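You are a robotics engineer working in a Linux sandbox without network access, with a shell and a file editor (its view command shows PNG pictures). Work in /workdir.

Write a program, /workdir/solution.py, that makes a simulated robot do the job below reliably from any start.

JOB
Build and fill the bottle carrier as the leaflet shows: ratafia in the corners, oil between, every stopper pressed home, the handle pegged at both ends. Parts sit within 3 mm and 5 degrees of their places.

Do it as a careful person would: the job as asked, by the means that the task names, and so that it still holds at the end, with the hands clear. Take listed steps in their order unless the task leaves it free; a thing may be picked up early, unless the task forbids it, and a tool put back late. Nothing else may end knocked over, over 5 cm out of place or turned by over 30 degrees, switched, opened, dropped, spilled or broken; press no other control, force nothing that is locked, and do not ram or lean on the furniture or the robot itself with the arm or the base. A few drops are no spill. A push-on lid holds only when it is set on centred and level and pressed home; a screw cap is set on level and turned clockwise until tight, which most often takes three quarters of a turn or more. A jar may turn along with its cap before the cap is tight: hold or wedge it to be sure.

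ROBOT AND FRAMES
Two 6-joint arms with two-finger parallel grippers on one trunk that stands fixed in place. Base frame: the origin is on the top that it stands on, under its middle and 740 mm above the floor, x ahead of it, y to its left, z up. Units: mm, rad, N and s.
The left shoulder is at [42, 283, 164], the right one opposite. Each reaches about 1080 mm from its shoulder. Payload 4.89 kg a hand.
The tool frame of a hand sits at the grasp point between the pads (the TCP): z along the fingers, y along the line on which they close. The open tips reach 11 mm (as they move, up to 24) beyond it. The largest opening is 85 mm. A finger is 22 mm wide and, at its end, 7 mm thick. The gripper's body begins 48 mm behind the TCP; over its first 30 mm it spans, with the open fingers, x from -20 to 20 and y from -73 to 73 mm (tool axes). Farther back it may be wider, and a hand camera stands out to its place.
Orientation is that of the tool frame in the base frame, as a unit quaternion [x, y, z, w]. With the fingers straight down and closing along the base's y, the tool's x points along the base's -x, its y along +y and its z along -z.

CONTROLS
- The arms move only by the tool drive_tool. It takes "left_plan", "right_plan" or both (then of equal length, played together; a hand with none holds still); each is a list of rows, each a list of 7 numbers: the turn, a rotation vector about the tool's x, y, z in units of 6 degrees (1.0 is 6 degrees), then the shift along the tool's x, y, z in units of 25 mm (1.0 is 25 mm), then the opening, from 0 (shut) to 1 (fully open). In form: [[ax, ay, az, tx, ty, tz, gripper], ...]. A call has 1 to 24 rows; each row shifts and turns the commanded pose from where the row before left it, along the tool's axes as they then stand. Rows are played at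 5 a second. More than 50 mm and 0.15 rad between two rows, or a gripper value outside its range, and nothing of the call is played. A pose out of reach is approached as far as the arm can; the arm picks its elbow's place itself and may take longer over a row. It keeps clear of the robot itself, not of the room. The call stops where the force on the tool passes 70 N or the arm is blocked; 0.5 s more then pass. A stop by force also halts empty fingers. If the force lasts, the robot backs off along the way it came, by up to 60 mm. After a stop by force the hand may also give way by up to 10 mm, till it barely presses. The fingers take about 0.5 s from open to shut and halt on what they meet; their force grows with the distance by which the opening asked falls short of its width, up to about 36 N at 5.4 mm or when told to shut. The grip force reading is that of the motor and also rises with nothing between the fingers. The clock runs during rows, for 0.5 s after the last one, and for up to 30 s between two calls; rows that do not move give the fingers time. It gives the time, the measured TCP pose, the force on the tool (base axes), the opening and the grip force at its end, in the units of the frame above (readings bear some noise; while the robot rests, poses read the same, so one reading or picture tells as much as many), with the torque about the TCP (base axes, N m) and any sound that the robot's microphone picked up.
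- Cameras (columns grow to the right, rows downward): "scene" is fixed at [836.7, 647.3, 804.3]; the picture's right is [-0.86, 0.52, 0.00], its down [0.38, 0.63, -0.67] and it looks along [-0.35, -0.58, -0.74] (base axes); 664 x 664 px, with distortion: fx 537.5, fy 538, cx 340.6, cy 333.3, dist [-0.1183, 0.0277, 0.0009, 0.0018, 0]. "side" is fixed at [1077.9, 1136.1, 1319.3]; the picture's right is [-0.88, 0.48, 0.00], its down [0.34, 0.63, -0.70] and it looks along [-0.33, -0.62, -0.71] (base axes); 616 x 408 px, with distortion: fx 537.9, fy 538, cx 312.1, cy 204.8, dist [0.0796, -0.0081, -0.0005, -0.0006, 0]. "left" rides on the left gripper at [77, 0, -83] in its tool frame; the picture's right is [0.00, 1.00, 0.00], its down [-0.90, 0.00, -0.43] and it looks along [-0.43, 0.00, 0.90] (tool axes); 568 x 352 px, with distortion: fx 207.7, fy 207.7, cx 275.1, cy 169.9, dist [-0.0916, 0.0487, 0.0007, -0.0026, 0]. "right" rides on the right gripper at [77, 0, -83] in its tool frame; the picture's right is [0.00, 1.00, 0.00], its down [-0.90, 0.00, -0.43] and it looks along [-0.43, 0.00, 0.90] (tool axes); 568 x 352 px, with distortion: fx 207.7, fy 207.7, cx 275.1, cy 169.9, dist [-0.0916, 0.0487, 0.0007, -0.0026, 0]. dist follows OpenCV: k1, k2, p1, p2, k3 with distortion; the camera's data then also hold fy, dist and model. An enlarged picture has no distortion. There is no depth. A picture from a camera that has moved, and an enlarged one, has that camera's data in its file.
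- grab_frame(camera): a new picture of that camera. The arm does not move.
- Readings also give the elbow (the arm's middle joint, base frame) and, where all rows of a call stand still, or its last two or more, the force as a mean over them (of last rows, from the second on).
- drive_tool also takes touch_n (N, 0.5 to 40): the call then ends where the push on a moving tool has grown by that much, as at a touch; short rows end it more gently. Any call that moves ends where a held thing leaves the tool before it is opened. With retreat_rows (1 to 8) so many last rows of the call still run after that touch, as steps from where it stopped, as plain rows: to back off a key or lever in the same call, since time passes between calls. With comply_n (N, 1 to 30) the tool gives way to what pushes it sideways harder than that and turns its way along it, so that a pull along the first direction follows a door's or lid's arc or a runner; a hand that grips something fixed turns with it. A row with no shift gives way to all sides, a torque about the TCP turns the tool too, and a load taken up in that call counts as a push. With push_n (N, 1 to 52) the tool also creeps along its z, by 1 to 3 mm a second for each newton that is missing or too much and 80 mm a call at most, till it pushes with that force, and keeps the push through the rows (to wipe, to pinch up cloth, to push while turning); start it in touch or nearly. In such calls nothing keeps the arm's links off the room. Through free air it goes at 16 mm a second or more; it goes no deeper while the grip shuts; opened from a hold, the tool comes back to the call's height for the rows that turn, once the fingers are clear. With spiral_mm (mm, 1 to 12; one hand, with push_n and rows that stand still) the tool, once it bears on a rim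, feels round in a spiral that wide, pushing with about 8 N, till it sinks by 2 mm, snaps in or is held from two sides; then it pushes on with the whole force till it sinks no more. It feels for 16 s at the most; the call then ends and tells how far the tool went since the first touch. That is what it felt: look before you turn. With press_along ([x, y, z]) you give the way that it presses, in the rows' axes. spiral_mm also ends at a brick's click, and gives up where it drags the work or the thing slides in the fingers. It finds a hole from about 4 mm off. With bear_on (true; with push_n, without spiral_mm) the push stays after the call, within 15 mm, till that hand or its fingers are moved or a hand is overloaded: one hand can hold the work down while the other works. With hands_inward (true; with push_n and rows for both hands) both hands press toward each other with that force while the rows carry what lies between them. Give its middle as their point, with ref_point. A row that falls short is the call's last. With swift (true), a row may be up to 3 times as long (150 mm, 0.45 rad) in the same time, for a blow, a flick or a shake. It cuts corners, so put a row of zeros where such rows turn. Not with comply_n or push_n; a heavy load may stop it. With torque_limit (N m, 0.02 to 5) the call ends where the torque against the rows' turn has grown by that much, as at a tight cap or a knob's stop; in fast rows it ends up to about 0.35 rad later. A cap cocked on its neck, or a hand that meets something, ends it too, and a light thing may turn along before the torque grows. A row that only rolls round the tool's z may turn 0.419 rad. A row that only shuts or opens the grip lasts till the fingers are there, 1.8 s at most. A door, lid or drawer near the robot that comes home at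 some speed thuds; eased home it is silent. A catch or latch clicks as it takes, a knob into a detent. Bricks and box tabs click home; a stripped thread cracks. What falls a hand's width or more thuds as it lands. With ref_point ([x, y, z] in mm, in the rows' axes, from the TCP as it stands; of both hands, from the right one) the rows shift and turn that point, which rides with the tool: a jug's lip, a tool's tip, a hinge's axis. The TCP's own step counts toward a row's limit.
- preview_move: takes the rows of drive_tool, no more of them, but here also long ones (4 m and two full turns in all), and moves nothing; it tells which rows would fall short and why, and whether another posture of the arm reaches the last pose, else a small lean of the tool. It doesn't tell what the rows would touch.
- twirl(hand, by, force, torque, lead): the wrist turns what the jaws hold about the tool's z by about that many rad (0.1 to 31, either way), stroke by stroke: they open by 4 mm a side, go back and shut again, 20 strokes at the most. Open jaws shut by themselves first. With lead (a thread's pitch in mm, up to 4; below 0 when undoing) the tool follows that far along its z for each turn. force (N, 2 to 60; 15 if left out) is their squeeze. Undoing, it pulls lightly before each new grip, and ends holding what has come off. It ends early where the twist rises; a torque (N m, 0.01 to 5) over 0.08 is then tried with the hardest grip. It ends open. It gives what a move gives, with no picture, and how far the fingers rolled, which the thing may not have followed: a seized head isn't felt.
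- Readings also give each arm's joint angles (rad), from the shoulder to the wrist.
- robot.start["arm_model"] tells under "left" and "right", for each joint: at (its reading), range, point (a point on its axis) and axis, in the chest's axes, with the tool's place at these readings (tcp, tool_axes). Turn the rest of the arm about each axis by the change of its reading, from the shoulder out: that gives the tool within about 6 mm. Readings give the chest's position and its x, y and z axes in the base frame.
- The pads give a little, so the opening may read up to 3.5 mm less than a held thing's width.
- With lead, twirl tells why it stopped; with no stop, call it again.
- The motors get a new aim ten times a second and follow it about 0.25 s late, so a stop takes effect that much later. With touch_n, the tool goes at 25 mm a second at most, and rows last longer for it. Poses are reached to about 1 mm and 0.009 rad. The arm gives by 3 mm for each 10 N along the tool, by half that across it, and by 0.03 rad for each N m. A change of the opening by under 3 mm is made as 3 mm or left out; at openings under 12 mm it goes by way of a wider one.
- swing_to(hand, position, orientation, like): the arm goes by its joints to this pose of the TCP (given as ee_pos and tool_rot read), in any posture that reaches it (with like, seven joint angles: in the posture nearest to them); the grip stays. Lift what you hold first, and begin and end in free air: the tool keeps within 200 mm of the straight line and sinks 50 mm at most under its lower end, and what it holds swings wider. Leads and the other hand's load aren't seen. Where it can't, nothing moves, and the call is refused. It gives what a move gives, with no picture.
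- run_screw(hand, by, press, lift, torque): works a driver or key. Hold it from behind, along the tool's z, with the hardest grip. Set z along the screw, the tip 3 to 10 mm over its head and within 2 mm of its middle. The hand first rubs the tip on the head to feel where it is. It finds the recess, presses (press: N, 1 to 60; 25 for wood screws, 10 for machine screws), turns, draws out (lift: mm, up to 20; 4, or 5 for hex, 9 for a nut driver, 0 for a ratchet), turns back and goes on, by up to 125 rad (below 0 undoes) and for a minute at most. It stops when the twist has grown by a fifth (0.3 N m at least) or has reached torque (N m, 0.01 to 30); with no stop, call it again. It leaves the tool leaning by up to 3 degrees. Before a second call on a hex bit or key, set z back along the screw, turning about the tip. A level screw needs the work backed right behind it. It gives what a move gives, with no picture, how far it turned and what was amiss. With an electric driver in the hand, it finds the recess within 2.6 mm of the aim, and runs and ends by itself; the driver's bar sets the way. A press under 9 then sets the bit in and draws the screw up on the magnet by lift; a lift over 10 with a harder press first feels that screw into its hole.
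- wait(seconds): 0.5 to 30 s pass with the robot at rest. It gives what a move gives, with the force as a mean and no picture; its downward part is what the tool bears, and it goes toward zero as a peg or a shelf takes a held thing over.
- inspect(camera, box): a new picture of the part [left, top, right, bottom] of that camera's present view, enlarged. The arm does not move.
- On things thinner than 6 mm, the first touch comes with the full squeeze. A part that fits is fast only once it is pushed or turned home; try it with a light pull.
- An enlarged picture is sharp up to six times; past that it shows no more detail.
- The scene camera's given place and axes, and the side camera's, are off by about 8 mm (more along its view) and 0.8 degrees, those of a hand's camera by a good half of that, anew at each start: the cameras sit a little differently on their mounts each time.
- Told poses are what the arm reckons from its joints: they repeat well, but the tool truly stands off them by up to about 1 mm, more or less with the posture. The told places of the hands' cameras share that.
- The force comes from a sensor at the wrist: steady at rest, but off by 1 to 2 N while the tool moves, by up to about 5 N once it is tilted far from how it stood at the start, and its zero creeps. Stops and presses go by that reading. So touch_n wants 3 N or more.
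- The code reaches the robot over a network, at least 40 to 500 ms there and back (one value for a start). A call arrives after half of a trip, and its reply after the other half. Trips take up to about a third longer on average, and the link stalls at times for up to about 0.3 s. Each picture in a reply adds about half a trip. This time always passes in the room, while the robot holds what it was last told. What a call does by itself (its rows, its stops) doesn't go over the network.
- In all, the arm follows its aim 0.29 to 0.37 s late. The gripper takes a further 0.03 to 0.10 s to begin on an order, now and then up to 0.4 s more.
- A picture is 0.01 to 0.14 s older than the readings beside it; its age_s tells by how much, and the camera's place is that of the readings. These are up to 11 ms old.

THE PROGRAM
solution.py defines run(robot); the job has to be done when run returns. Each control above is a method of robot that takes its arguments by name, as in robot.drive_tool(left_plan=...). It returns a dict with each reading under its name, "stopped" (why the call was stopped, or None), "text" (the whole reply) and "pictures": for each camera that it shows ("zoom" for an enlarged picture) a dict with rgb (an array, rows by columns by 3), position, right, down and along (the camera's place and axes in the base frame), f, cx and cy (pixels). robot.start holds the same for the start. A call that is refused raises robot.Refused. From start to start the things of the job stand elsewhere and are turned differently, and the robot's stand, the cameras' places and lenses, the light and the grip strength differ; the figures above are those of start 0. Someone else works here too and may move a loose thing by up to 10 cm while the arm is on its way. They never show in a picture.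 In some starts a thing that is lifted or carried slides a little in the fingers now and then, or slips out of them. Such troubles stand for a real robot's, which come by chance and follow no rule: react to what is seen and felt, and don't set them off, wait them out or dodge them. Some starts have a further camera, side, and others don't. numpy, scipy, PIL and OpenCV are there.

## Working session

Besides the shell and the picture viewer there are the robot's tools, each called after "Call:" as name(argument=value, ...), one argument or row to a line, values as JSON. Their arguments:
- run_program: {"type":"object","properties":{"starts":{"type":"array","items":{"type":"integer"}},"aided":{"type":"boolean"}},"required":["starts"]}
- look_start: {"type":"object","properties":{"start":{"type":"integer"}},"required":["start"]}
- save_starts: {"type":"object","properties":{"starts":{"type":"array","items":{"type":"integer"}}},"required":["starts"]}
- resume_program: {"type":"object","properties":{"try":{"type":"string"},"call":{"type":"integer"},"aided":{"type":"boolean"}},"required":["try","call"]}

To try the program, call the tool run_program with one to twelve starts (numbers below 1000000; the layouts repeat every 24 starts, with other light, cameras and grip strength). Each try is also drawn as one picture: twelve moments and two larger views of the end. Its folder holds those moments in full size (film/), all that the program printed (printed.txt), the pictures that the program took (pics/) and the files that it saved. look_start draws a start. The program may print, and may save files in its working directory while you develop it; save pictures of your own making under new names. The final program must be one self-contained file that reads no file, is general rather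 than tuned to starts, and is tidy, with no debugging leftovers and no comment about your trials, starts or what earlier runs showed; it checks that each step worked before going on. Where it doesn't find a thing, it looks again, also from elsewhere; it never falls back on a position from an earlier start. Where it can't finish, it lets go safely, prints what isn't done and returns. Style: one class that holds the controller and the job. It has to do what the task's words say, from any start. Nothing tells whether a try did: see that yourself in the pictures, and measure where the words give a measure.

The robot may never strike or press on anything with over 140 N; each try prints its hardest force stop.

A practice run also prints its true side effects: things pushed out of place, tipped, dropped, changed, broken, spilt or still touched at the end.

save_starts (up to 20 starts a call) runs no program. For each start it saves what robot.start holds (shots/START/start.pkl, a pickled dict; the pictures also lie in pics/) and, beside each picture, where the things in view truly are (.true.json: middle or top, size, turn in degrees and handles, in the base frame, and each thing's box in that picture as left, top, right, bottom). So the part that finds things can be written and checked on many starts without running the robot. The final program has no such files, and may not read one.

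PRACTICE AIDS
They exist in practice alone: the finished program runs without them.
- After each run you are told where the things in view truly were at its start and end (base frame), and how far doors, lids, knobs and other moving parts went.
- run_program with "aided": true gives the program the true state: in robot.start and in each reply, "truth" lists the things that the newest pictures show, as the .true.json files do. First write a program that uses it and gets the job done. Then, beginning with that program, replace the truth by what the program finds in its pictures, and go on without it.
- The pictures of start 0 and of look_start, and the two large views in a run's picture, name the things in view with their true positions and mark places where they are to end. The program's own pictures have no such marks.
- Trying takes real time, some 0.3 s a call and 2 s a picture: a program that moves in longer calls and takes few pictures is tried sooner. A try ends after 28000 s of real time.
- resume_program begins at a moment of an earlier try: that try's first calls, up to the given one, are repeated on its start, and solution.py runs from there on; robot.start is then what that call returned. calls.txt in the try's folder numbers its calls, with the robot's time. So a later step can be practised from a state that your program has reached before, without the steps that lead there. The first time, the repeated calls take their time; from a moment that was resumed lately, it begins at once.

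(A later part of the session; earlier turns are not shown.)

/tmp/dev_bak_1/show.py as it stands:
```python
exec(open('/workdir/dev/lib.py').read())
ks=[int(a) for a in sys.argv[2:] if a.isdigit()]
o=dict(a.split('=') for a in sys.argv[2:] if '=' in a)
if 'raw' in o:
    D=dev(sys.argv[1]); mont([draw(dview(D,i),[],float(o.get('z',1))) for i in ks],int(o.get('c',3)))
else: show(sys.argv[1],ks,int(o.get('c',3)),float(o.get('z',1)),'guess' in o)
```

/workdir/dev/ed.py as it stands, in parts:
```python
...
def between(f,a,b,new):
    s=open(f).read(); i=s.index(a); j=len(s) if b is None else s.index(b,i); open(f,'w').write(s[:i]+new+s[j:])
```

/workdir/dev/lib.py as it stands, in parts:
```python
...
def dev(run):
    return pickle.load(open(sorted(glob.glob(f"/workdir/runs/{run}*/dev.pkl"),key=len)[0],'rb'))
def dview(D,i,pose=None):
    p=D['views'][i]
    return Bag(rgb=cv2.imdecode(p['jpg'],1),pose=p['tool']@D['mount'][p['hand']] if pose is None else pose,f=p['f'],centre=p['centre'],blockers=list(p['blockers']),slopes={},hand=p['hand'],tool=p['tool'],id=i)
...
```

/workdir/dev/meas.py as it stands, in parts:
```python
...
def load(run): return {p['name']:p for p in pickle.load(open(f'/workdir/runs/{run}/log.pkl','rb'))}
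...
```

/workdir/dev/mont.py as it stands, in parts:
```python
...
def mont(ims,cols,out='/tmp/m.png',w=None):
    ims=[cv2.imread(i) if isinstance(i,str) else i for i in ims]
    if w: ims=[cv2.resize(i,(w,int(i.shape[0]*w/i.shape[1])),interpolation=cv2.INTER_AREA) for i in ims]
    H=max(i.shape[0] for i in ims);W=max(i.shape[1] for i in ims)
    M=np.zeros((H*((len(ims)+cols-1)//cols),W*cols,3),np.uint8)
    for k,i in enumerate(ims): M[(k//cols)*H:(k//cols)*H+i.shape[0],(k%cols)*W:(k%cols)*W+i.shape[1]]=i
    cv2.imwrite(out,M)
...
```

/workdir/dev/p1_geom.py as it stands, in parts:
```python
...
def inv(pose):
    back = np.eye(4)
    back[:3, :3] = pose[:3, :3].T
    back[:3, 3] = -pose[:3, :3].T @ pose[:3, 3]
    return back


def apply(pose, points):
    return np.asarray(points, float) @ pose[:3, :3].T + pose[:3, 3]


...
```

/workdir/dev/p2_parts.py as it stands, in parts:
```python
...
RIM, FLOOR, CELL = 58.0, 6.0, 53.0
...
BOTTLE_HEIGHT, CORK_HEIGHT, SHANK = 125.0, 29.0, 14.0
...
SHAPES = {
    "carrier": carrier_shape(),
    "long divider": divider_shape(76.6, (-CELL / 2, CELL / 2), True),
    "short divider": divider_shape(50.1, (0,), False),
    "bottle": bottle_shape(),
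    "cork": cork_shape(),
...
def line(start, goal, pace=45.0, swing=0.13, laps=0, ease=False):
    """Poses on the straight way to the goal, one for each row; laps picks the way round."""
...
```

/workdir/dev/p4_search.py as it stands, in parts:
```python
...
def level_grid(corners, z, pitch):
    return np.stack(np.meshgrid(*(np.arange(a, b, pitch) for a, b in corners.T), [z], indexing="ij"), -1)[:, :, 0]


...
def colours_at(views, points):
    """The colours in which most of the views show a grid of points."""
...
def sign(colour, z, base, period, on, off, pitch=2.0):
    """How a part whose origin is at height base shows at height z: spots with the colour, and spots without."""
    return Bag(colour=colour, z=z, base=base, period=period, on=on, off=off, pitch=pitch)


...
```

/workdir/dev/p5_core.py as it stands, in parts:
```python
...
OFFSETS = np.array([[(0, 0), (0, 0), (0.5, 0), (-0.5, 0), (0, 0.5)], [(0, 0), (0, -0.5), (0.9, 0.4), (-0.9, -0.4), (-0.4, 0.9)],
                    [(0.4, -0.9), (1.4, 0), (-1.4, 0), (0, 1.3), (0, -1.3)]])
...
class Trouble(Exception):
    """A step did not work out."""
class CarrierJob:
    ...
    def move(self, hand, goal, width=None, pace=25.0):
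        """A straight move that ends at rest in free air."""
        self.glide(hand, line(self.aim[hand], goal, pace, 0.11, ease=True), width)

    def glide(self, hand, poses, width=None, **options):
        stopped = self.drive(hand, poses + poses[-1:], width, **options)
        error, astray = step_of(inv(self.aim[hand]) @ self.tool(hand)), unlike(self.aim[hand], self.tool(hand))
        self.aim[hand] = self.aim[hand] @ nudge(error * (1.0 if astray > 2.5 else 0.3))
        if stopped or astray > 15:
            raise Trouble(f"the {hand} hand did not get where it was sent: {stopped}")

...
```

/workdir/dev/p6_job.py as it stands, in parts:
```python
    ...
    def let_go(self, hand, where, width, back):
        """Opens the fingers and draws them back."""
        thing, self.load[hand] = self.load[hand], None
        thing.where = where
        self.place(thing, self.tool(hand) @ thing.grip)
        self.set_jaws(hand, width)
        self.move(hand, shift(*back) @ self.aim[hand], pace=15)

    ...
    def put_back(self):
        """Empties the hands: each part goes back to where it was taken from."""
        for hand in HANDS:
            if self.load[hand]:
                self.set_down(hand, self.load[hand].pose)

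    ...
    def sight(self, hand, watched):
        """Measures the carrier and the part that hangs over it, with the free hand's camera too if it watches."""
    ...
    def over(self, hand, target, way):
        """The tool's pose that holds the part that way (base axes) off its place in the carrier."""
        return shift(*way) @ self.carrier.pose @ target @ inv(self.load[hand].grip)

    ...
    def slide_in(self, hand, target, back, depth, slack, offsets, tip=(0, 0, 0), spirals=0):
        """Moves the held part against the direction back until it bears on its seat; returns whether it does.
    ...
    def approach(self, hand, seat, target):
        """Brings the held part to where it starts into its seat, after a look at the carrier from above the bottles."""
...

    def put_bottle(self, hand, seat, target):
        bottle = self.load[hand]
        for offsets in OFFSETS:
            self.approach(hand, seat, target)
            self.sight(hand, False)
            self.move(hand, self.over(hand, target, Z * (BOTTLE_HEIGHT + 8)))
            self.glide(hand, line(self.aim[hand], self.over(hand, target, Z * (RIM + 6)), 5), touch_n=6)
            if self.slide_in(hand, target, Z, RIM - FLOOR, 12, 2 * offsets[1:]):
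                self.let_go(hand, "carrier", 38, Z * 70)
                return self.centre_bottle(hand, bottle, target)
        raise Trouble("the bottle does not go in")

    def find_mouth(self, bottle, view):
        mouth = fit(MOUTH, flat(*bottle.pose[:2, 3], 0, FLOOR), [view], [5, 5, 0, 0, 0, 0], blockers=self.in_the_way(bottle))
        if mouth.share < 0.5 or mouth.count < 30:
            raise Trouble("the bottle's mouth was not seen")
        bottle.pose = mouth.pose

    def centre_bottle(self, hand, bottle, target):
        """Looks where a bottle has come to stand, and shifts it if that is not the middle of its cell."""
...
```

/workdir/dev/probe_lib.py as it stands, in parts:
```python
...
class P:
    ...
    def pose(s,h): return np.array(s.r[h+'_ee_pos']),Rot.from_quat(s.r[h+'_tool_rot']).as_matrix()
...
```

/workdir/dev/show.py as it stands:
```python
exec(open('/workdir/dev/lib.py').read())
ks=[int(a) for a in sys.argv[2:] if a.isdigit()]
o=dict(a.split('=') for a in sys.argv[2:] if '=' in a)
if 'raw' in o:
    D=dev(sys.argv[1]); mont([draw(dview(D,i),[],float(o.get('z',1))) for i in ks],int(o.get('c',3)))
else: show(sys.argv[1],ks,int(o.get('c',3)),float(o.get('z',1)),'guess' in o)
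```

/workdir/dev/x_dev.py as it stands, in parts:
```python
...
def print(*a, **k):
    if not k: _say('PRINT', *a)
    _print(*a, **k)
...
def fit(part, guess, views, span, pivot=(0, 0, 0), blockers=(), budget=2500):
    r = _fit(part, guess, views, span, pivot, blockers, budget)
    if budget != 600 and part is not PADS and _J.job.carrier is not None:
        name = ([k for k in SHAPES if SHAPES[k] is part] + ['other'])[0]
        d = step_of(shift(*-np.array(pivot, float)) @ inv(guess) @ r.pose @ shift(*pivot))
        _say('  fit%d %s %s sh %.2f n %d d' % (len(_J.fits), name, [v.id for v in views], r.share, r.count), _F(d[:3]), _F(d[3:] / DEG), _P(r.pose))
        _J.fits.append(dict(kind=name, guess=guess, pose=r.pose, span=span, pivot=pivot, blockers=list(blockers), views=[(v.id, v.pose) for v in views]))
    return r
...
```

```bash
cd /workdir && python3 dev/show.py 039_start120 63 64 66 83 84 57 c=3 z=2; grep -h "fit.* bottle" runs/039_*/log.txt | awk '$7<0.6' | cut -c1-130 | head -40
```

```text
 366.9 #147   fit35 bottle [46] sh 0.50 n 72 d [-1.3 -0.6 0.0] [0.0 0.0 0.0] (497.1 336.2 0.0|0.0 t0.0)
 507.1 #207   fit52 bottle [60] sh 0.59 n 105 d [2.5 -0.1 -1.9] [0.0 -3.0 0.0] (441.7 74.7 147.4|29.3 t3.2)
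 619.9 #254   fit63 bottle [70] sh 0.53 n 94 d [0.1 -0.1 -1.5] [-0.3 -0.4 -0.0] (487.0 -22.6 147.4|29.5 t0.5)
 934.1 #413   fit78 bottle [86] sh 0.59 n 103 d [0.2 0.1 0.0] [0.2 -0.0 0.0] (486.0 -22.1 148.5|28.9 t0.0)
 934.1 #413   fit79 bottle [86] sh 0.57 n 101 d [-0.1 0.1 0.2] [0.1 -0.6 0.0] (486.7 -21.8 148.7|28.9 t0.6)
```

View /tmp/m.png

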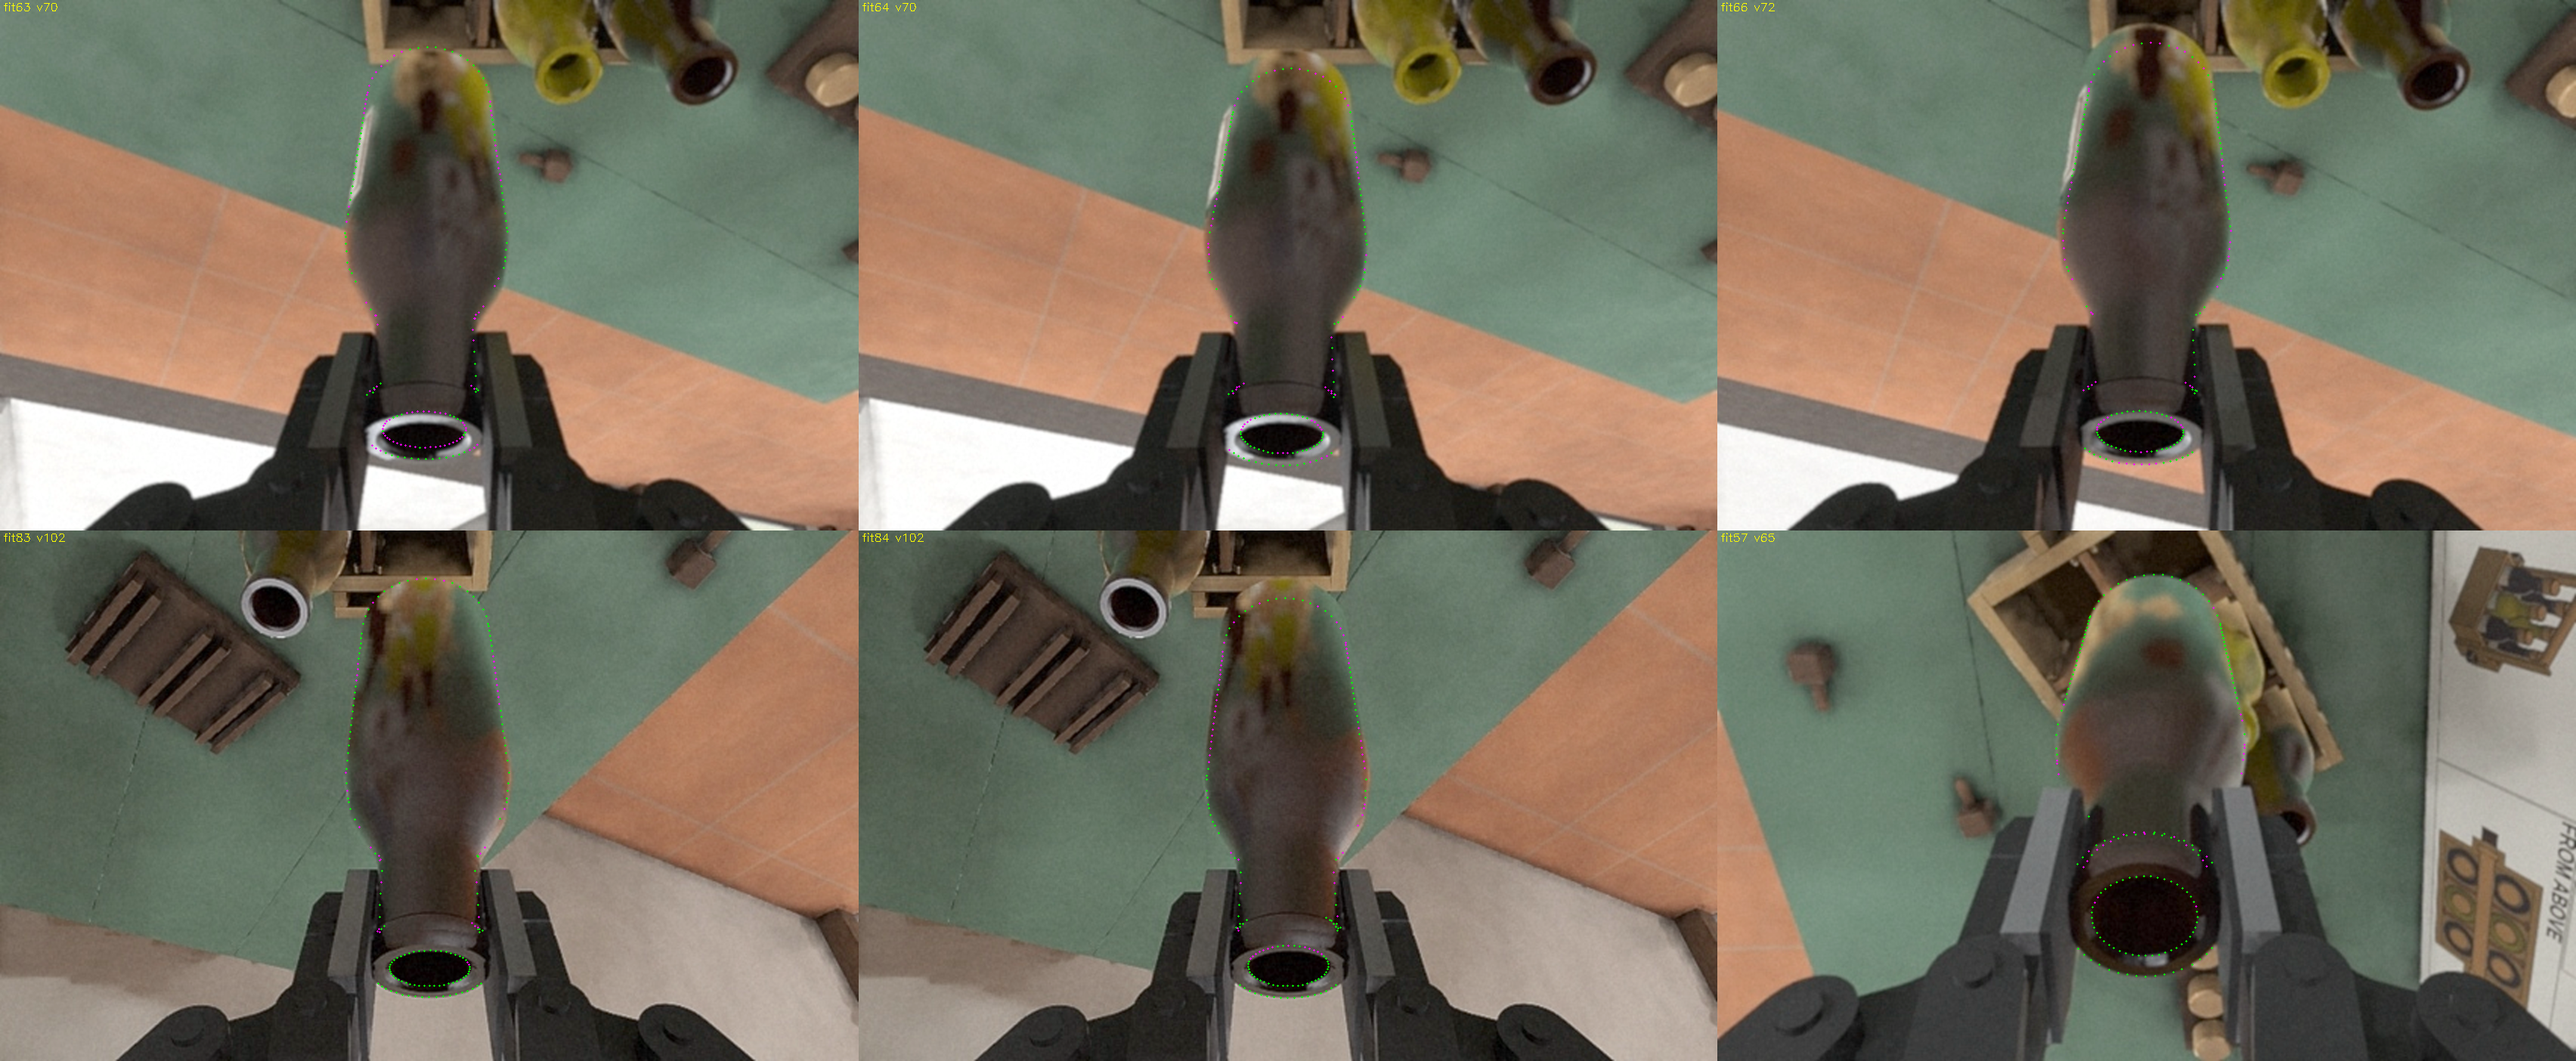

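```bash
cd /workdir && cat /tmp/a8.py; python3 - <<'E'
import glob,re
for f in sorted(glob.glob('/workdir/runs/03[4-9]_*/log.txt')):
    L=open(f).read().split('\n')
    for i,l in enumerate(L):
        m=re.search(r'fit\d+ (bottle|cork|peg|handle|long divider|short divider) (\[.*?\]) sh (\S+) n (\d+) d \[(.*?)\] \[(.*?)\]',l)
        if m and i+1<len(L):
            n=re.search(r'fit\d+ '+m[1]+' '+re.escape(m[2])+r' sh (\S+) n (\d+) d \[(.*?)\] \[(.*?)\]',L[i+1])
            if n:
                a,b=(m[3],m[5],m[6]),(n[1],n[3],n[4])
                best=b if float(b[0])>float(a[0])+.08 else a
                d=[float(x) for x in (best[1]+' '+best[2]).split()]
                if max(map(abs,d[:3]))>1.8 or max(map(abs,d[3:]))>1.8: print(f[14:-8],l.split()[1],m[1],a,b)
E
```

```text
import glob,re,sys
for f in sorted(glob.glob('/workdir/runs/*/log.txt')):
    L=open(f).read().split('\n'); out=[]; picks=0; fresh=False
    for l in L:
        if ' PICK ' in l: picks+=1; fresh=True; n=0
        m=re.search(r'#(\d+) +fit\d+ (long divider|short divider|bottle|cork|handle|peg) \[.*?\] sh ([\d.]+) n \d+ d \[(.*?)\] \[(.*?)\]',l)
        if 'w 0 ->' in l and fresh: n=1
        if 'touch_n' in l and 'TOU' in l and fresh and n: fresh=False
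        if m and fresh and n:
            d=list(map(float,m[4].split())); r=list(map(float,m[5].split()))
            if float(m[3])>0.6 and (abs(d[0])>3 or abs(d[2])>3.5 or abs(r[1])>2.5): out.append(f'{m[2][:7]}#{m[1]}({d[0]},{d[2]},{r[1]})'); fresh=False
        if 'slipped' in l: out.append('SLIP')
    if picks>=3: print(f.split('/')[-2],picks,' '.join(out))
036_start28 #75 short divider ('0.60', '-0.3 0.1 0.2', '0.0 2.0 0.1') ('0.76', '0.5 0.1 0.2', '-0.0 5.2 -0.0')
036_start28 #467 peg ('0.80', '-0.1 0.1 -2.8', '0.0 0.7 0.1') ('0.76', '-0.0 0.1 -2.9', '-0.0 0.6 0.0')
036_start29 #272 bottle ('0.51', '1.7 0.0 -0.8', '-0.7 -3.0 -0.0') ('0.41', '1.4 0.0 -0.6', '-0.4 -5.3 -0.0')
037_start38 #410 handle ('0.85', '0.6 0.4 0.6', '4.1 0.1 -0.5') ('0.87', '0.6 0.4 2.2', '4.1 0.1 -0.6')
037_start42 #466 handle ('0.70', '3.0 0.1 0.7', '-1.1 -0.8 -0.1') ('0.82', '4.9 0.1 1.5', '-1.2 -0.0 0.3')
037_start42 #470 handle ('0.93', '-3.7 -0.2 -1.1', '0.0 0.2 -0.1') ('0.91', '-3.9 -0.1 -1.9', '0.0 0.1 -0.2')
037_start96 #89 short divider ('0.80', '-0.4 -0.1 -0.5', '-0.0 -3.0 0.1') ('0.91', '-0.5 -0.2 -1.1', '-0.0 -3.3 0.1')
037_start96 #114 short divider ('0.55', '1.8 0.3 -2.7', '0.0 -0.1 -0.0') ('0.53', '-0.1 0.2 -9.9', '-0.0 -4.0 0.1')
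037_start96 #114 short divider ('0.53', '-0.1 0.2 -9.9', '-0.0 -4.0 0.1') ('0.90', '1.8 0.2 -16.3', '0.0 -0.2 0.1')
037_start96 #155 bottle ('0.82', '1.7 0.1 -4.8', '0.1 1.2 -0.0') ('0.86', '1.7 0.0 -5.2', '0.0 1.2 0.0')
039_start120 #59 long divider ('0.87', '0.0 0.3 -5.2', '-0.0 0.1 -0.2') ('0.88', '0.0 0.3 -5.5', '0.0 0.3 -0.2')
039_start120 #254 bottle ('0.53', '0.1 -0.1 -1.5', '-0.3 -0.4 -0.0') ('0.67', '2.2 -0.2 -1.0', '0.6 -3.4 0.0')
039_start135 #455 handle ('0.53', '-2.9 -0.3 -0.0', '-0.2 1.4 -0.3') ('0.93', '-3.3 0.2 0.3', '7.7 4.3 0.0')
039_start43 #175 bottle ('0.90', '-0.1 0.2 1.9', '0.1 0.3 -0.0') ('0.67', '-0.3 0.0 -2.1', '0.5 -0.7 0.0')
039_start45 #49 long divider ('0.86', '0.1 -0.2 -0.5', '0.0 1.9 0.2') ('0.85', '0.1 -0.2 -0.4', '0.0 2.0 0.2')
039_start45 #98 short divider ('0.46', '-1.1 -0.5 -1.5', '-0.0 1.0 -0.4') ('0.60', '1.7 0.1 -11.3', '-0.0 4.9 0.0')
039_start45 #102 short divider ('0.75', '-2.3 0.0 -3.1', '0.0 -2.0 0.1') ('0.90', '-3.3 0.1 -6.3', '-0.0 -4.7 0.1')
039_start46 #73 short divider ('0.74', '0.6 0.1 -2.3', '0.0 3.3 -0.0') ('0.73', '0.6 0.1 -2.2', '0.0 3.4 -0.0')
```

```bash
cd /workdir && sed -n 385,400p runs/039_start135/log.txt | cut -c1-200; grep -n "STOCK" runs/039_start135/log.txt | tail -1 | cut -c1-400; sed -n 12,32p runs/039_start44/log.txt | cut -c1-260; sed -n 108,135p runs/039_start45/log.txt | cut -c1-200
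```

```text
1049.9 #462   EXTRA the right tool went since the first touch [-6.1, -1.6, -0.1]
1049.9 #462   SPIRAL (207.0 -4.2 183.9|-91.2 t8.8) ["right joints allow a turn about the tool's z of: [3.665, -2.269]", 'the right tool went since the first touch: [-6.1, -1.6, -0.1]', 'stopped in row
1049.9 #462   slide_in True short 2.19
1051.4 #463   drive right {} w 30 -> 30.4 (207.0 -4.3 183.8|-91.2 t8.8) F [0.2 -0.1 0.1]  
1053.9 #464 CHECK
1053.9 #464 PICK right peg (78.1 49.0 9.0|125.0 t0.0) heading 35 tilt 20 cpu 160
1079.2 #467   drive right {} w 51 -> 51.6 (207.1 -4.5 253.5|-91.2 t9.0) F [-0.1 0.2 0.1]  
1084.0 #469   fit99 peg [103] sh 0.97 n 112 d [0.8 0.5 0.0] [0.0 0.0 -0.4] (77.3 49.3 9.0|124.6 t0.0)
1089.1 #472   settle [-0.9 0.3 -0.1] [0.38 0.08 -0.27] [0.16 -0.23 -0.07]
1091.2 #473   drive right {'touch_n': 6} w None -> 51.6 (78.0 62.6 26.4|-145.5 t20.2) F [0.5 -0.2 0.2]  
1091.2 #473   settle  [0.40 -0.00 -0.16] [0.16 -0.23 -0.07]
1092.9 #474   drive right {} w 0 -> 0.0 (78.0 62.6 26.4|-145.5 t20.2) F [0.3 -0.4 0.4]  
1094.5 #475   drive right {} w 51 -> 50.9 (77.9 62.7 26.5|-145.5 t20.2) F [0.4 -0.4 0.5]  
1094.5 #475 PRINT Trouble: the fingers did not close on the peg
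1094.5 #475 CHECK
1107.5 #478   drive left {} w 85.0 -> 85.2 (430.1 264.8 430.1|-60.3 t0.3) F [-0.7 0.1 -0.4]  
412:1162.5 #503 STOCK True leafle(394.2 126.1 0.0|-173.9 t0.0) carrie(211.7 -1.3 0.0|90.0 t0.0) peg(87.0 -119.9 9.0|60.4 t0.0) peg(93.6 108.7 9.0|126.9 t0.0)
  56.3 #29   drive right {} w 85.0 -> 85.2 (439.5 -130.2 429.4|-119.7 t0.1) F [0.2 -0.1 -0.1]  
  61.2 #31   drive right {} w 85.0 -> 85.2 (439.6 -130.2 429.6|120.0 t0.1) F [0.0 -0.1 0.1]  
  64.6 #33 STOCK True leafle(286.5 60.4 0.0|2.6 t0.0) carrie(432.4 -18.4 0.0|70.7 t0.0) handle(506.1 377.1 12.0|159.8 t0.0) long d(380.3 -231.0 12.0|96.8 t0.0) short (469.7 -220.4 12.0|96.7 t0.0) short (425.0 -225.6 12.0|96.8 t0.0) cork(420.8 144.7 6.0|0.0 t0.
  64.6 #33 CHECK
  64.6 #33 PICK right carrier (432.4 -18.4 0.0|70.7 t0.0) heading 71 tilt 0 cpu 21
  85.7 #34   drive right {} w 26 -> 26.1 (410.1 -256.1 510.1|179.7 t0.3) F [0.7 -0.2 -0.6]  
  91.2 #36   fit0 carrier [18] sh 0.96 n 437 d [-0.5 -0.0 0.0] [0.0 0.0 0.0] (432.3 -18.9 0.0|70.7 t0.0)
  94.1 #37   settle  [0.03 -0.14 -0.45] [0.07 -0.09 -0.12]
  95.6 #38   drive right {'touch_n': 6} w None -> 26.1 (484.0 -36.6 81.8|-109.4 t0.3) F [0.5 0.1 1.2] stopped in row 4 (right hand): TOU 
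  95.6 #38 PRINT Trouble: the fingers met something on the way to the carrier
  95.6 #38 CHECK
 107.2 #41   drive left {} w 85.0 -> 85.2 (429.8 264.9 429.7|-60.3 t0.3) F [-0.7 0.4 0.7]  
 112.0 #43   drive left {} w 85.0 -> 85.2 (429.6 264.8 429.3|-179.8 t0.2) F [-0.4 0.5 0.3]  
 116.7 #45   drive left {} w 85.0 -> 85.2 (429.9 264.7 428.9|60.2 t0.1) F [0.0 -0.2 0.2]  
 120.0 #47   drive left {} w 85.0 -> 85.2 (439.4 129.3 429.3|0.8 t0.2) F [0.3 0.5 -0.4]  
 124.8 #49   drive left {} w 85.0 -> 85.2 (439.4 129.6 429.6|120.2 t0.2) F [-0.3 0.0 -0.2]  
 129.6 #51   drive left {} w 85.0 -> 85.2 (439.4 129.6 429.1|-120.2 t0.1) F [0.5 0.6 0.2]  
 137.6 #54   drive right {} w 85.0 -> 85.2 (430.2 -265.1 428.4|60.0 t0.2) F [0.3 -0.2 0.6]  
 142.4 #56   drive right {} w 85.0 -> 85.2 (430.3 -264.9 429.1|179.9 t0.4) F [-0.5 0.2 0.5]  
 147.2 #58   drive right {} w 85.0 -> 85.2 (430.2 -264.8 428.7|-60.3 t0.1) F [-0.2 0.5 0.2]  
 150.5 #60   drive right {} w 85.0 -> 85.2 (440.0 -130.5 429.0|-1.1 t0.3) F [0.2 0.0 0.0]  
 354.6 #129   fit31 carrier [42] sh 0.96 n 505 d [-0.4 -0.1 0.0] [0.0 0.0 -0.0] (465.9 -46.2 0.0|85.0 t0.0)
 354.6 #130   fit32 other [43] sh 0.91 n 87 d [0.1 0.1 0.0] [0.0 0.0 0.0] (439.3 -44.1 6.0|0.0 t0.0)
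 354.6 #130 CHECK
 354.6 #130 PICK left bottle (489.1 189.6 0.0|0.0 t0.0) heading -0 tilt 0 cpu 56
 366.7 #132   drive left {} w 42 -> 42.0 (409.7 256.2 510.3|-179.8 t0.3) F [0.4 -0.1 -0.2]  
 372.0 #134   fit33 bottle [44] sh 0.70 n 142 d [-0.4 -1.3 0.0] [0.0 0.0 0.0] (488.7 188.3 0.0|0.0 t0.0)
 381.5 #139   settle [0.6 0.1 0.0][-0.2 0.7 -0.2][-0.0 -0.3 -0.6] [-0.04 -0.34 0.42] [-0.23 -0.00 -0.34]
 383.8 #140   drive left {'touch_n': 6} w None -> 42.0 (488.2 188.1 124.3|179.7 t0.3) F [0.5 -0.3 0.4]  
 390.7 #144   settle [0.2 -0.8 -0.1][0.4 0.5 0.0][-0.1 -0.0 0.1] [-0.04 0.06 0.12] [-0.23 -0.11 0.23]
 392.5 #145   drive left {} w 0 -> 23.5 (488.7 188.2 124.3|-179.8 t0.3) F [0.2 -1.0 1.0]  
 394.3 #146 PRINT Trouble: the bottle slipped out of the fingers
 394.3 #146 CHECK
 402.0 #148   drive left {} w 85.0 -> 85.1 (430.0 265.2 430.3|-60.0 t0.1) F [0.4 -0.2 -0.2]  
 407.2 #150   drive left {} w 85.0 -> 85.1 (430.0 265.1 429.9|-180.0 t0.2) F [0.3 -0.1 -0.3]  
 412.3 #152   drive left {} w 85.0 -> 85.1 (429.9 265.0 429.9|60.2 t0.1) F [0.2 -0.6 0.0]  
 416.1 #154   drive left {} w 85.0 -> 85.1 (440.3 129.9 429.7|1.1 t0.2) F [0.0 -0.3 -0.2]  
 421.3 #156   drive left {} w 85.0 -> 85.1 (440.4 130.0 430.0|119.7 t0.2) F [-0.1 -0.2 0.2]  
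 426.5 #158   drive left {} w 85.0 -> 85.1 (440.3 130.1 429.5|-120.2 t0.3) F [0.4 -0.3 0.0]  
 435.1 #161   drive right {} w 85.0 -> 85.1 (429.8 -264.4 430.2|60.3 t0.3) F [0.0 0.3 0.4]  
 440.3 #163   drive right {} w 85.0 -> 85.1 (429.6 -264.3 430.7|-179.9 t0.2) F [-0.1 0.6 -0.6]  
 445.5 #165   drive right {} w 85.0 -> 85.1 (430.3 -264.9 430.3|-60.1 t0.2) F [0.1 0.7 -0.3]  
 449.2 #167   drive right {} w 85.0 -> 85.1 (439.7 -128.8 430.4|-0.8 t0.3) F [0.3 0.3 -0.7]  
 454.4 #169   drive right {} w 85.0 -> 85.1 (439.6 -129.1 430.2|-120.1 t0.1) F [0.0 0.4 -0.1]  
 459.6 #171   drive right {} w 85.0 -> 85.1 (439.7 -129.2 430.5|119.9 t0.3) F [-0.3 -0.4 -0.3]  
 463.4 #173 STOCK True leafle(309.3 67.2 0.0|3.2 t0.0) carrie(466.1 -45.5 0.0|85.0 t0.0) handle(464.9 326.3 12.0|13.7 t0.0) cork(415.2 109.8 6.0|0.0 t0.0) cork(415.9 158.0 6.0|0.0 t0.0) cork(416.5 206
 463.4 #173 CHECK
 463.4 #173 PICK left bottle (488.5 190.2 0.0|0.0 t0.0) heading -0 tilt 0 cpu 71
 478.5 #174   drive left {} w 42 -> 42.0 (410.0 256.1 509.8|-179.9 t0.1) F [0.1 -0.6 -0.4]  
```

```bash
cd /workdir && cat > /tmp/b1.py <<'E'
exec(open('/workdir/dev/lib.py').read())
cv2.setNumThreads(1)
def one(run):
    D=dev(run); F=D['fits']; out=[]; part=SHAPES['bottle']
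    for k,f in enumerate(F):
        if f['kind']=='bottle' and abs(f['span'][0]-1.8)<.01 and k+3<len(F) and F[k+2]['kind']=='carrier' and F[k+3]['kind']=='other' and not np.any(F[k+2]['pivot']) and F[k-2]['kind']=='bottle' and F[k-2]['span'][0]==8:
            V=[dview(D,i,p) for i,p in f['views']]
            rs=[fit(part,g['guess'],V,g['span'],g['pivot'],g['blockers']) for g in (f,F[k+1])]
            A=rs[1] if rs[1].share>rs[0].share+.08 else rs[0]
            r2=[fit(part,g['guess'],V,g['span']*[1,1,1,1,0,1],g['pivot'],g['blockers']) for g in (f,F[k+1])]
            B=r2[1] if r2[1].share>r2[0].share+.08 else r2[0]
            c=F[k+2]['pose']; m=F[k+3]; p=apply(inv(c),m['pose'][:3,3]); cell=np.array([round(p[0]/53)*53,26.5*np.sign(p[1]),0])
            e=A.pose[:3,:3].T@c[:3,:3]@((p-cell)*[1,1,0])
            dB=apply(inv(A.pose),B.pose[:3,3]); dG=apply(inv(A.pose),f['guess'][:3,3])
            out.append((e[0],e[0]-dB[0],e[0]-dG[0],e[1],A.share,B.share,run,k))
    return out
import multiprocessing as mp
runs=[r.split('/')[-1] for r in sorted(glob.glob('/workdir/runs/03[679]_*')) if glob.glob(r+'/dev.pkl')]
with mp.Pool(2) as p: R=sum(p.map(one,runs,1),[])
E=np.array([r[:6] for r in R]); print(len(E),E.mean(0).round(2),E.std(0).round(2))
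for r in R:
    if max(map(abs,r[:3]))>1.5 or min(r[4:6])<.6: print(np.round(r[:6],2),r[6:])
E
export OMP_NUM_THREADS=1 OPENBLAS_NUM_THREADS=1; python3 /tmp/b1.py; grep -n -A14 "#272" runs/036_start29/log.txt | cut -c1-170 | head -30; sed -n 178,190p runs/039_start120/log.txt | cut -c1-170
```

```text
118 [ 0.26  0.3  -0.1   0.1   0.81  0.8 ] [0.58 0.67 0.6  0.54 0.05 0.05]
[-1.   -0.94 -1.59  0.5   0.78  0.78] ('036_start73', 51)
[ 1.95  1.95  1.06 -0.21  0.89  0.87] ('037_start42', 55)
[-1.65 -3.   -1.84  1.33  0.88  0.8 ] ('037_start42', 63)
[-0.82 -2.53 -1.43 -0.1   0.83  0.65] ('037_start96', 38)
[ 0.72  2.32  1.38 -1.08  0.73  0.76] ('039_start43', 49)
[ 1.83  0.74  1.05 -0.82  0.66  0.7 ] ('039_start43', 61)
207: 699.3 #272   fit61 bottle [68] sh 0.53 n 91 d [-0.0 0.1 -0.5] [-0.5 -0.5 0.0] (496.0 -81.8 148.8|2.1 t0.9)
208: 699.3 #272   fit62 bottle [68] sh 0.51 n 84 d [1.7 0.0 -0.8] [-0.7 -3.0 -0.0] (502.6 -82.0 148.6|2.1 t3.2)
209: 699.3 #272   fit63 bottle [68] sh 0.41 n 67 d [1.4 0.0 -0.6] [-0.4 -5.3 -0.0] (506.7 -81.2 149.0|2.1 t5.4)
210- 707.4 #274   drive right {'touch_n': 6} w None -> 23.5 (493.6 -81.3 194.4|-178.1 t21.8) F [-1.0 -0.5 -2.5]  
211- 717.2 #279   settle [-0.1 0.0 0.5][0.0 0.3 -0.6][-0.3 0.2 0.5] [-0.39 0.10 -0.04] [0.09 0.03 0.15]
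212- 719.4 #280   drive right {'touch_n': 4} w None -> 23.5 (493.0 -81.6 177.3|-177.8 t21.7) F [-0.4 -0.7 -2.9]  
213- 723.4 #281   drive right {'touch_n': 6} w None -> 23.5 (492.9 -80.4 130.0|-177.8 t21.7) F [-0.9 -0.5 -2.9] stopped in row 14 (right hand): TO 
214- 723.4 #281   slide_in True short -0.08
215- 725.3 #282   drive right {} w 38 -> 38.3 (492.9 -80.4 130.2|-177.8 t21.7) F [-1.1 -0.6 -1.0]  
216- 728.1 #284   fit64 carrier [69] sh 0.92 n 229 d [0.2 -0.0 0.0] [0.0 0.0 -0.0] (465.3 -29.2 0.0|92.4 t0.0)
217- 728.1 #285   fit65 other [70] sh 0.93 n 89 d [-1.1 -0.0 0.0] [0.0 0.0 0.0] (492.9 -79.9 6.0|0.0 t0.0)
218- 731.8 #286   settle  [0.49 -0.09 -0.16] [0.43 -0.31 -0.19]
219- 734.3 #287   drive right {'touch_n': 6} w None -> 38.3 (491.8 -79.4 130.2|-177.5 t21.7) F [-0.7 -0.7 -0.5]  
220- 734.3 #287   settle  [0.19 -0.51 0.39] [0.00 -0.32 0.01]
221- 736.2 #288   drive right {} w 0 -> 23.5 (491.8 -79.5 130.4|-177.5 t21.7) F [-0.9 -1.6 0.0]  
222- 743.7 #292   settle [-0.3 -0.5 -0.6][0.1 0.7 0.1][0.3 -0.5 -1.0] [0.14 0.26 0.48] [0.00 -0.11 -0.00]
223- 745.6 #293   drive right {'touch_n': 4} w None -> 23.5 (493.1 -81.3 130.4|-177.5 t21.6) F [-0.9 -0.9 -2.9] stopped in row 5 (right hand): TOU 
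 498.9 #203 CHECK
 507.1 #206   fit50 carrier [59] sh 0.93 n 405 d [0.0 -0.2 0.0] [0.0 0.0 -0.1] (437.3 11.2 0.0|119.1 t0.0)
 507.1 #207   fit51 bottle [60] sh 0.71 n 129 d [0.2 -0.1 -0.1] [-0.1 0.2 -0.0] (434.5 70.4 149.0|29.3 t0.1)
 507.1 #207   fit52 bottle [60] sh 0.59 n 105 d [2.5 -0.1 -1.9] [0.0 -3.0 0.0] (441.7 74.7 147.4|29.3 t3.2)
 514.2 #209   drive right {'touch_n': 6} w None -> 24.8 (434.7 70.7 194.4|-151.2 t0.3) F [0.4 -0.1 -1.9]  
 519.7 #212   settle [-0.1 0.7 0.1] [0.07 0.37 0.43] [0.07 0.02 -0.11]
 521.8 #213   drive right {'touch_n': 4} w None -> 24.8 (434.8 70.4 177.0|-151.2 t0.3) F [0.6 -0.3 -1.7]  
 525.6 #214   drive right {'touch_n': 6} w None -> 24.8 (434.8 70.7 130.1|-151.2 t0.3) F [-0.1 -0.1 -1.7] stopped in row 14 (right hand): TO 
 525.6 #214   slide_in True short 0.23
 527.2 #215   drive right {} w 38 -> 38.1 (434.8 70.7 130.1|-151.2 t0.3) F [0.0 0.1 0.4]  
 530.0 #217   fit53 carrier [61] sh 0.92 n 405 d [-0.2 0.3 0.0] [0.0 0.0 0.0] (437.1 10.9 0.0|119.2 t0.0)
 530.0 #218   fit54 other [62] sh 0.90 n 86 d [-0.1 0.1 0.0] [0.0 0.0 0.0] (434.4 70.6 6.0|0.0 t0.0)
 530.0 #218 CHECK
```

```bash
cd /workdir && python3 - <<'E'
exec(open('/workdir/dev/ed.py').read())
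between(p6,'    def put_bottle(self','    def find_mouth','''    def put_bottle(self, hand, seat, target):
        """Lowers a bottle into its cell. Glass can mislead the camera, so the grip as it was taken gets a try too."""
        bottle, taken = self.load[hand], self.load[hand].grip
        self.approach(hand, seat, target)
        self.sight(hand, False)
        for grip in (bottle.grip, taken):
            bottle.grip = grip
            self.move(hand, self.over(hand, target, Z * (BOTTLE_HEIGHT + 8)))
            self.glide(hand, line(self.aim[hand], self.over(hand, target, Z * (RIM + 6)), 5), touch_n=6)
            if self.slide_in(hand, target, Z, RIM - FLOOR, 12, 2 * OFFSETS[1, 1:]):
                self.let_go(hand, "carrier", 38, Z * 70)
                return self.centre_bottle(hand, bottle, target)
        self.put_back()
        raise Trouble("the bottle does not go in")

''')
E
cat dev/ed.py; grep -n "2 \* OFFSETS" dev/p6_job.py
cat > /tmp/t5.py <<'E'
exec(open('/workdir/dev/lib.py').read())
ims=[]
for run in ['038_start4','038_start13','038_start87','036_start72','039_start120','039_start135','039_start43','039_start44']:
    D=dev(run); ids=[i for i in sorted(D['views']) if D['views'][i]['f']<400][:12]; V=[dview(D,i) for i in ids]
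    G=level_grid(np.array([[-150.,-700],[850,700]]),0,3); c=colours_at(V,G)
    im=np.clip(np.exp(np.stack([c.light-c.warm-c.yellow,c.light-c.warm,c.light],-1))*100,0,255).astype('u1').copy()
    cv2.polylines(im,[((D['table'][:,0]-[-150,-700])/3)[:,::-1].astype(np.int32)],True,(0,0,255)); ims.append(im)
mont(ims,4)
E
python3 /tmp/t5.py
```

```text
p1,p2,p3,p4,p5,p6=('/workdir/dev/'+n for n in ('p1_geom.py','p2_parts.py','p3_vision.py','p4_search.py','p5_core.py','p6_job.py'))
def sub(f,a,b,n=1):
    s=open(f).read(); assert s.count(a)>=1,(f,a); open(f,'w').write(s.replace(a,b) if n==0 else s.replace(a,b,n))
def between(f,a,b,new):
    s=open(f).read(); i=s.index(a); j=len(s) if b is None else s.index(b,i); open(f,'w').write(s[:i]+new+s[j:])
439:            if self.slide_in(hand, target, Z, RIM - FLOOR, 12, 2 * OFFSETS[1, 1:]):
```

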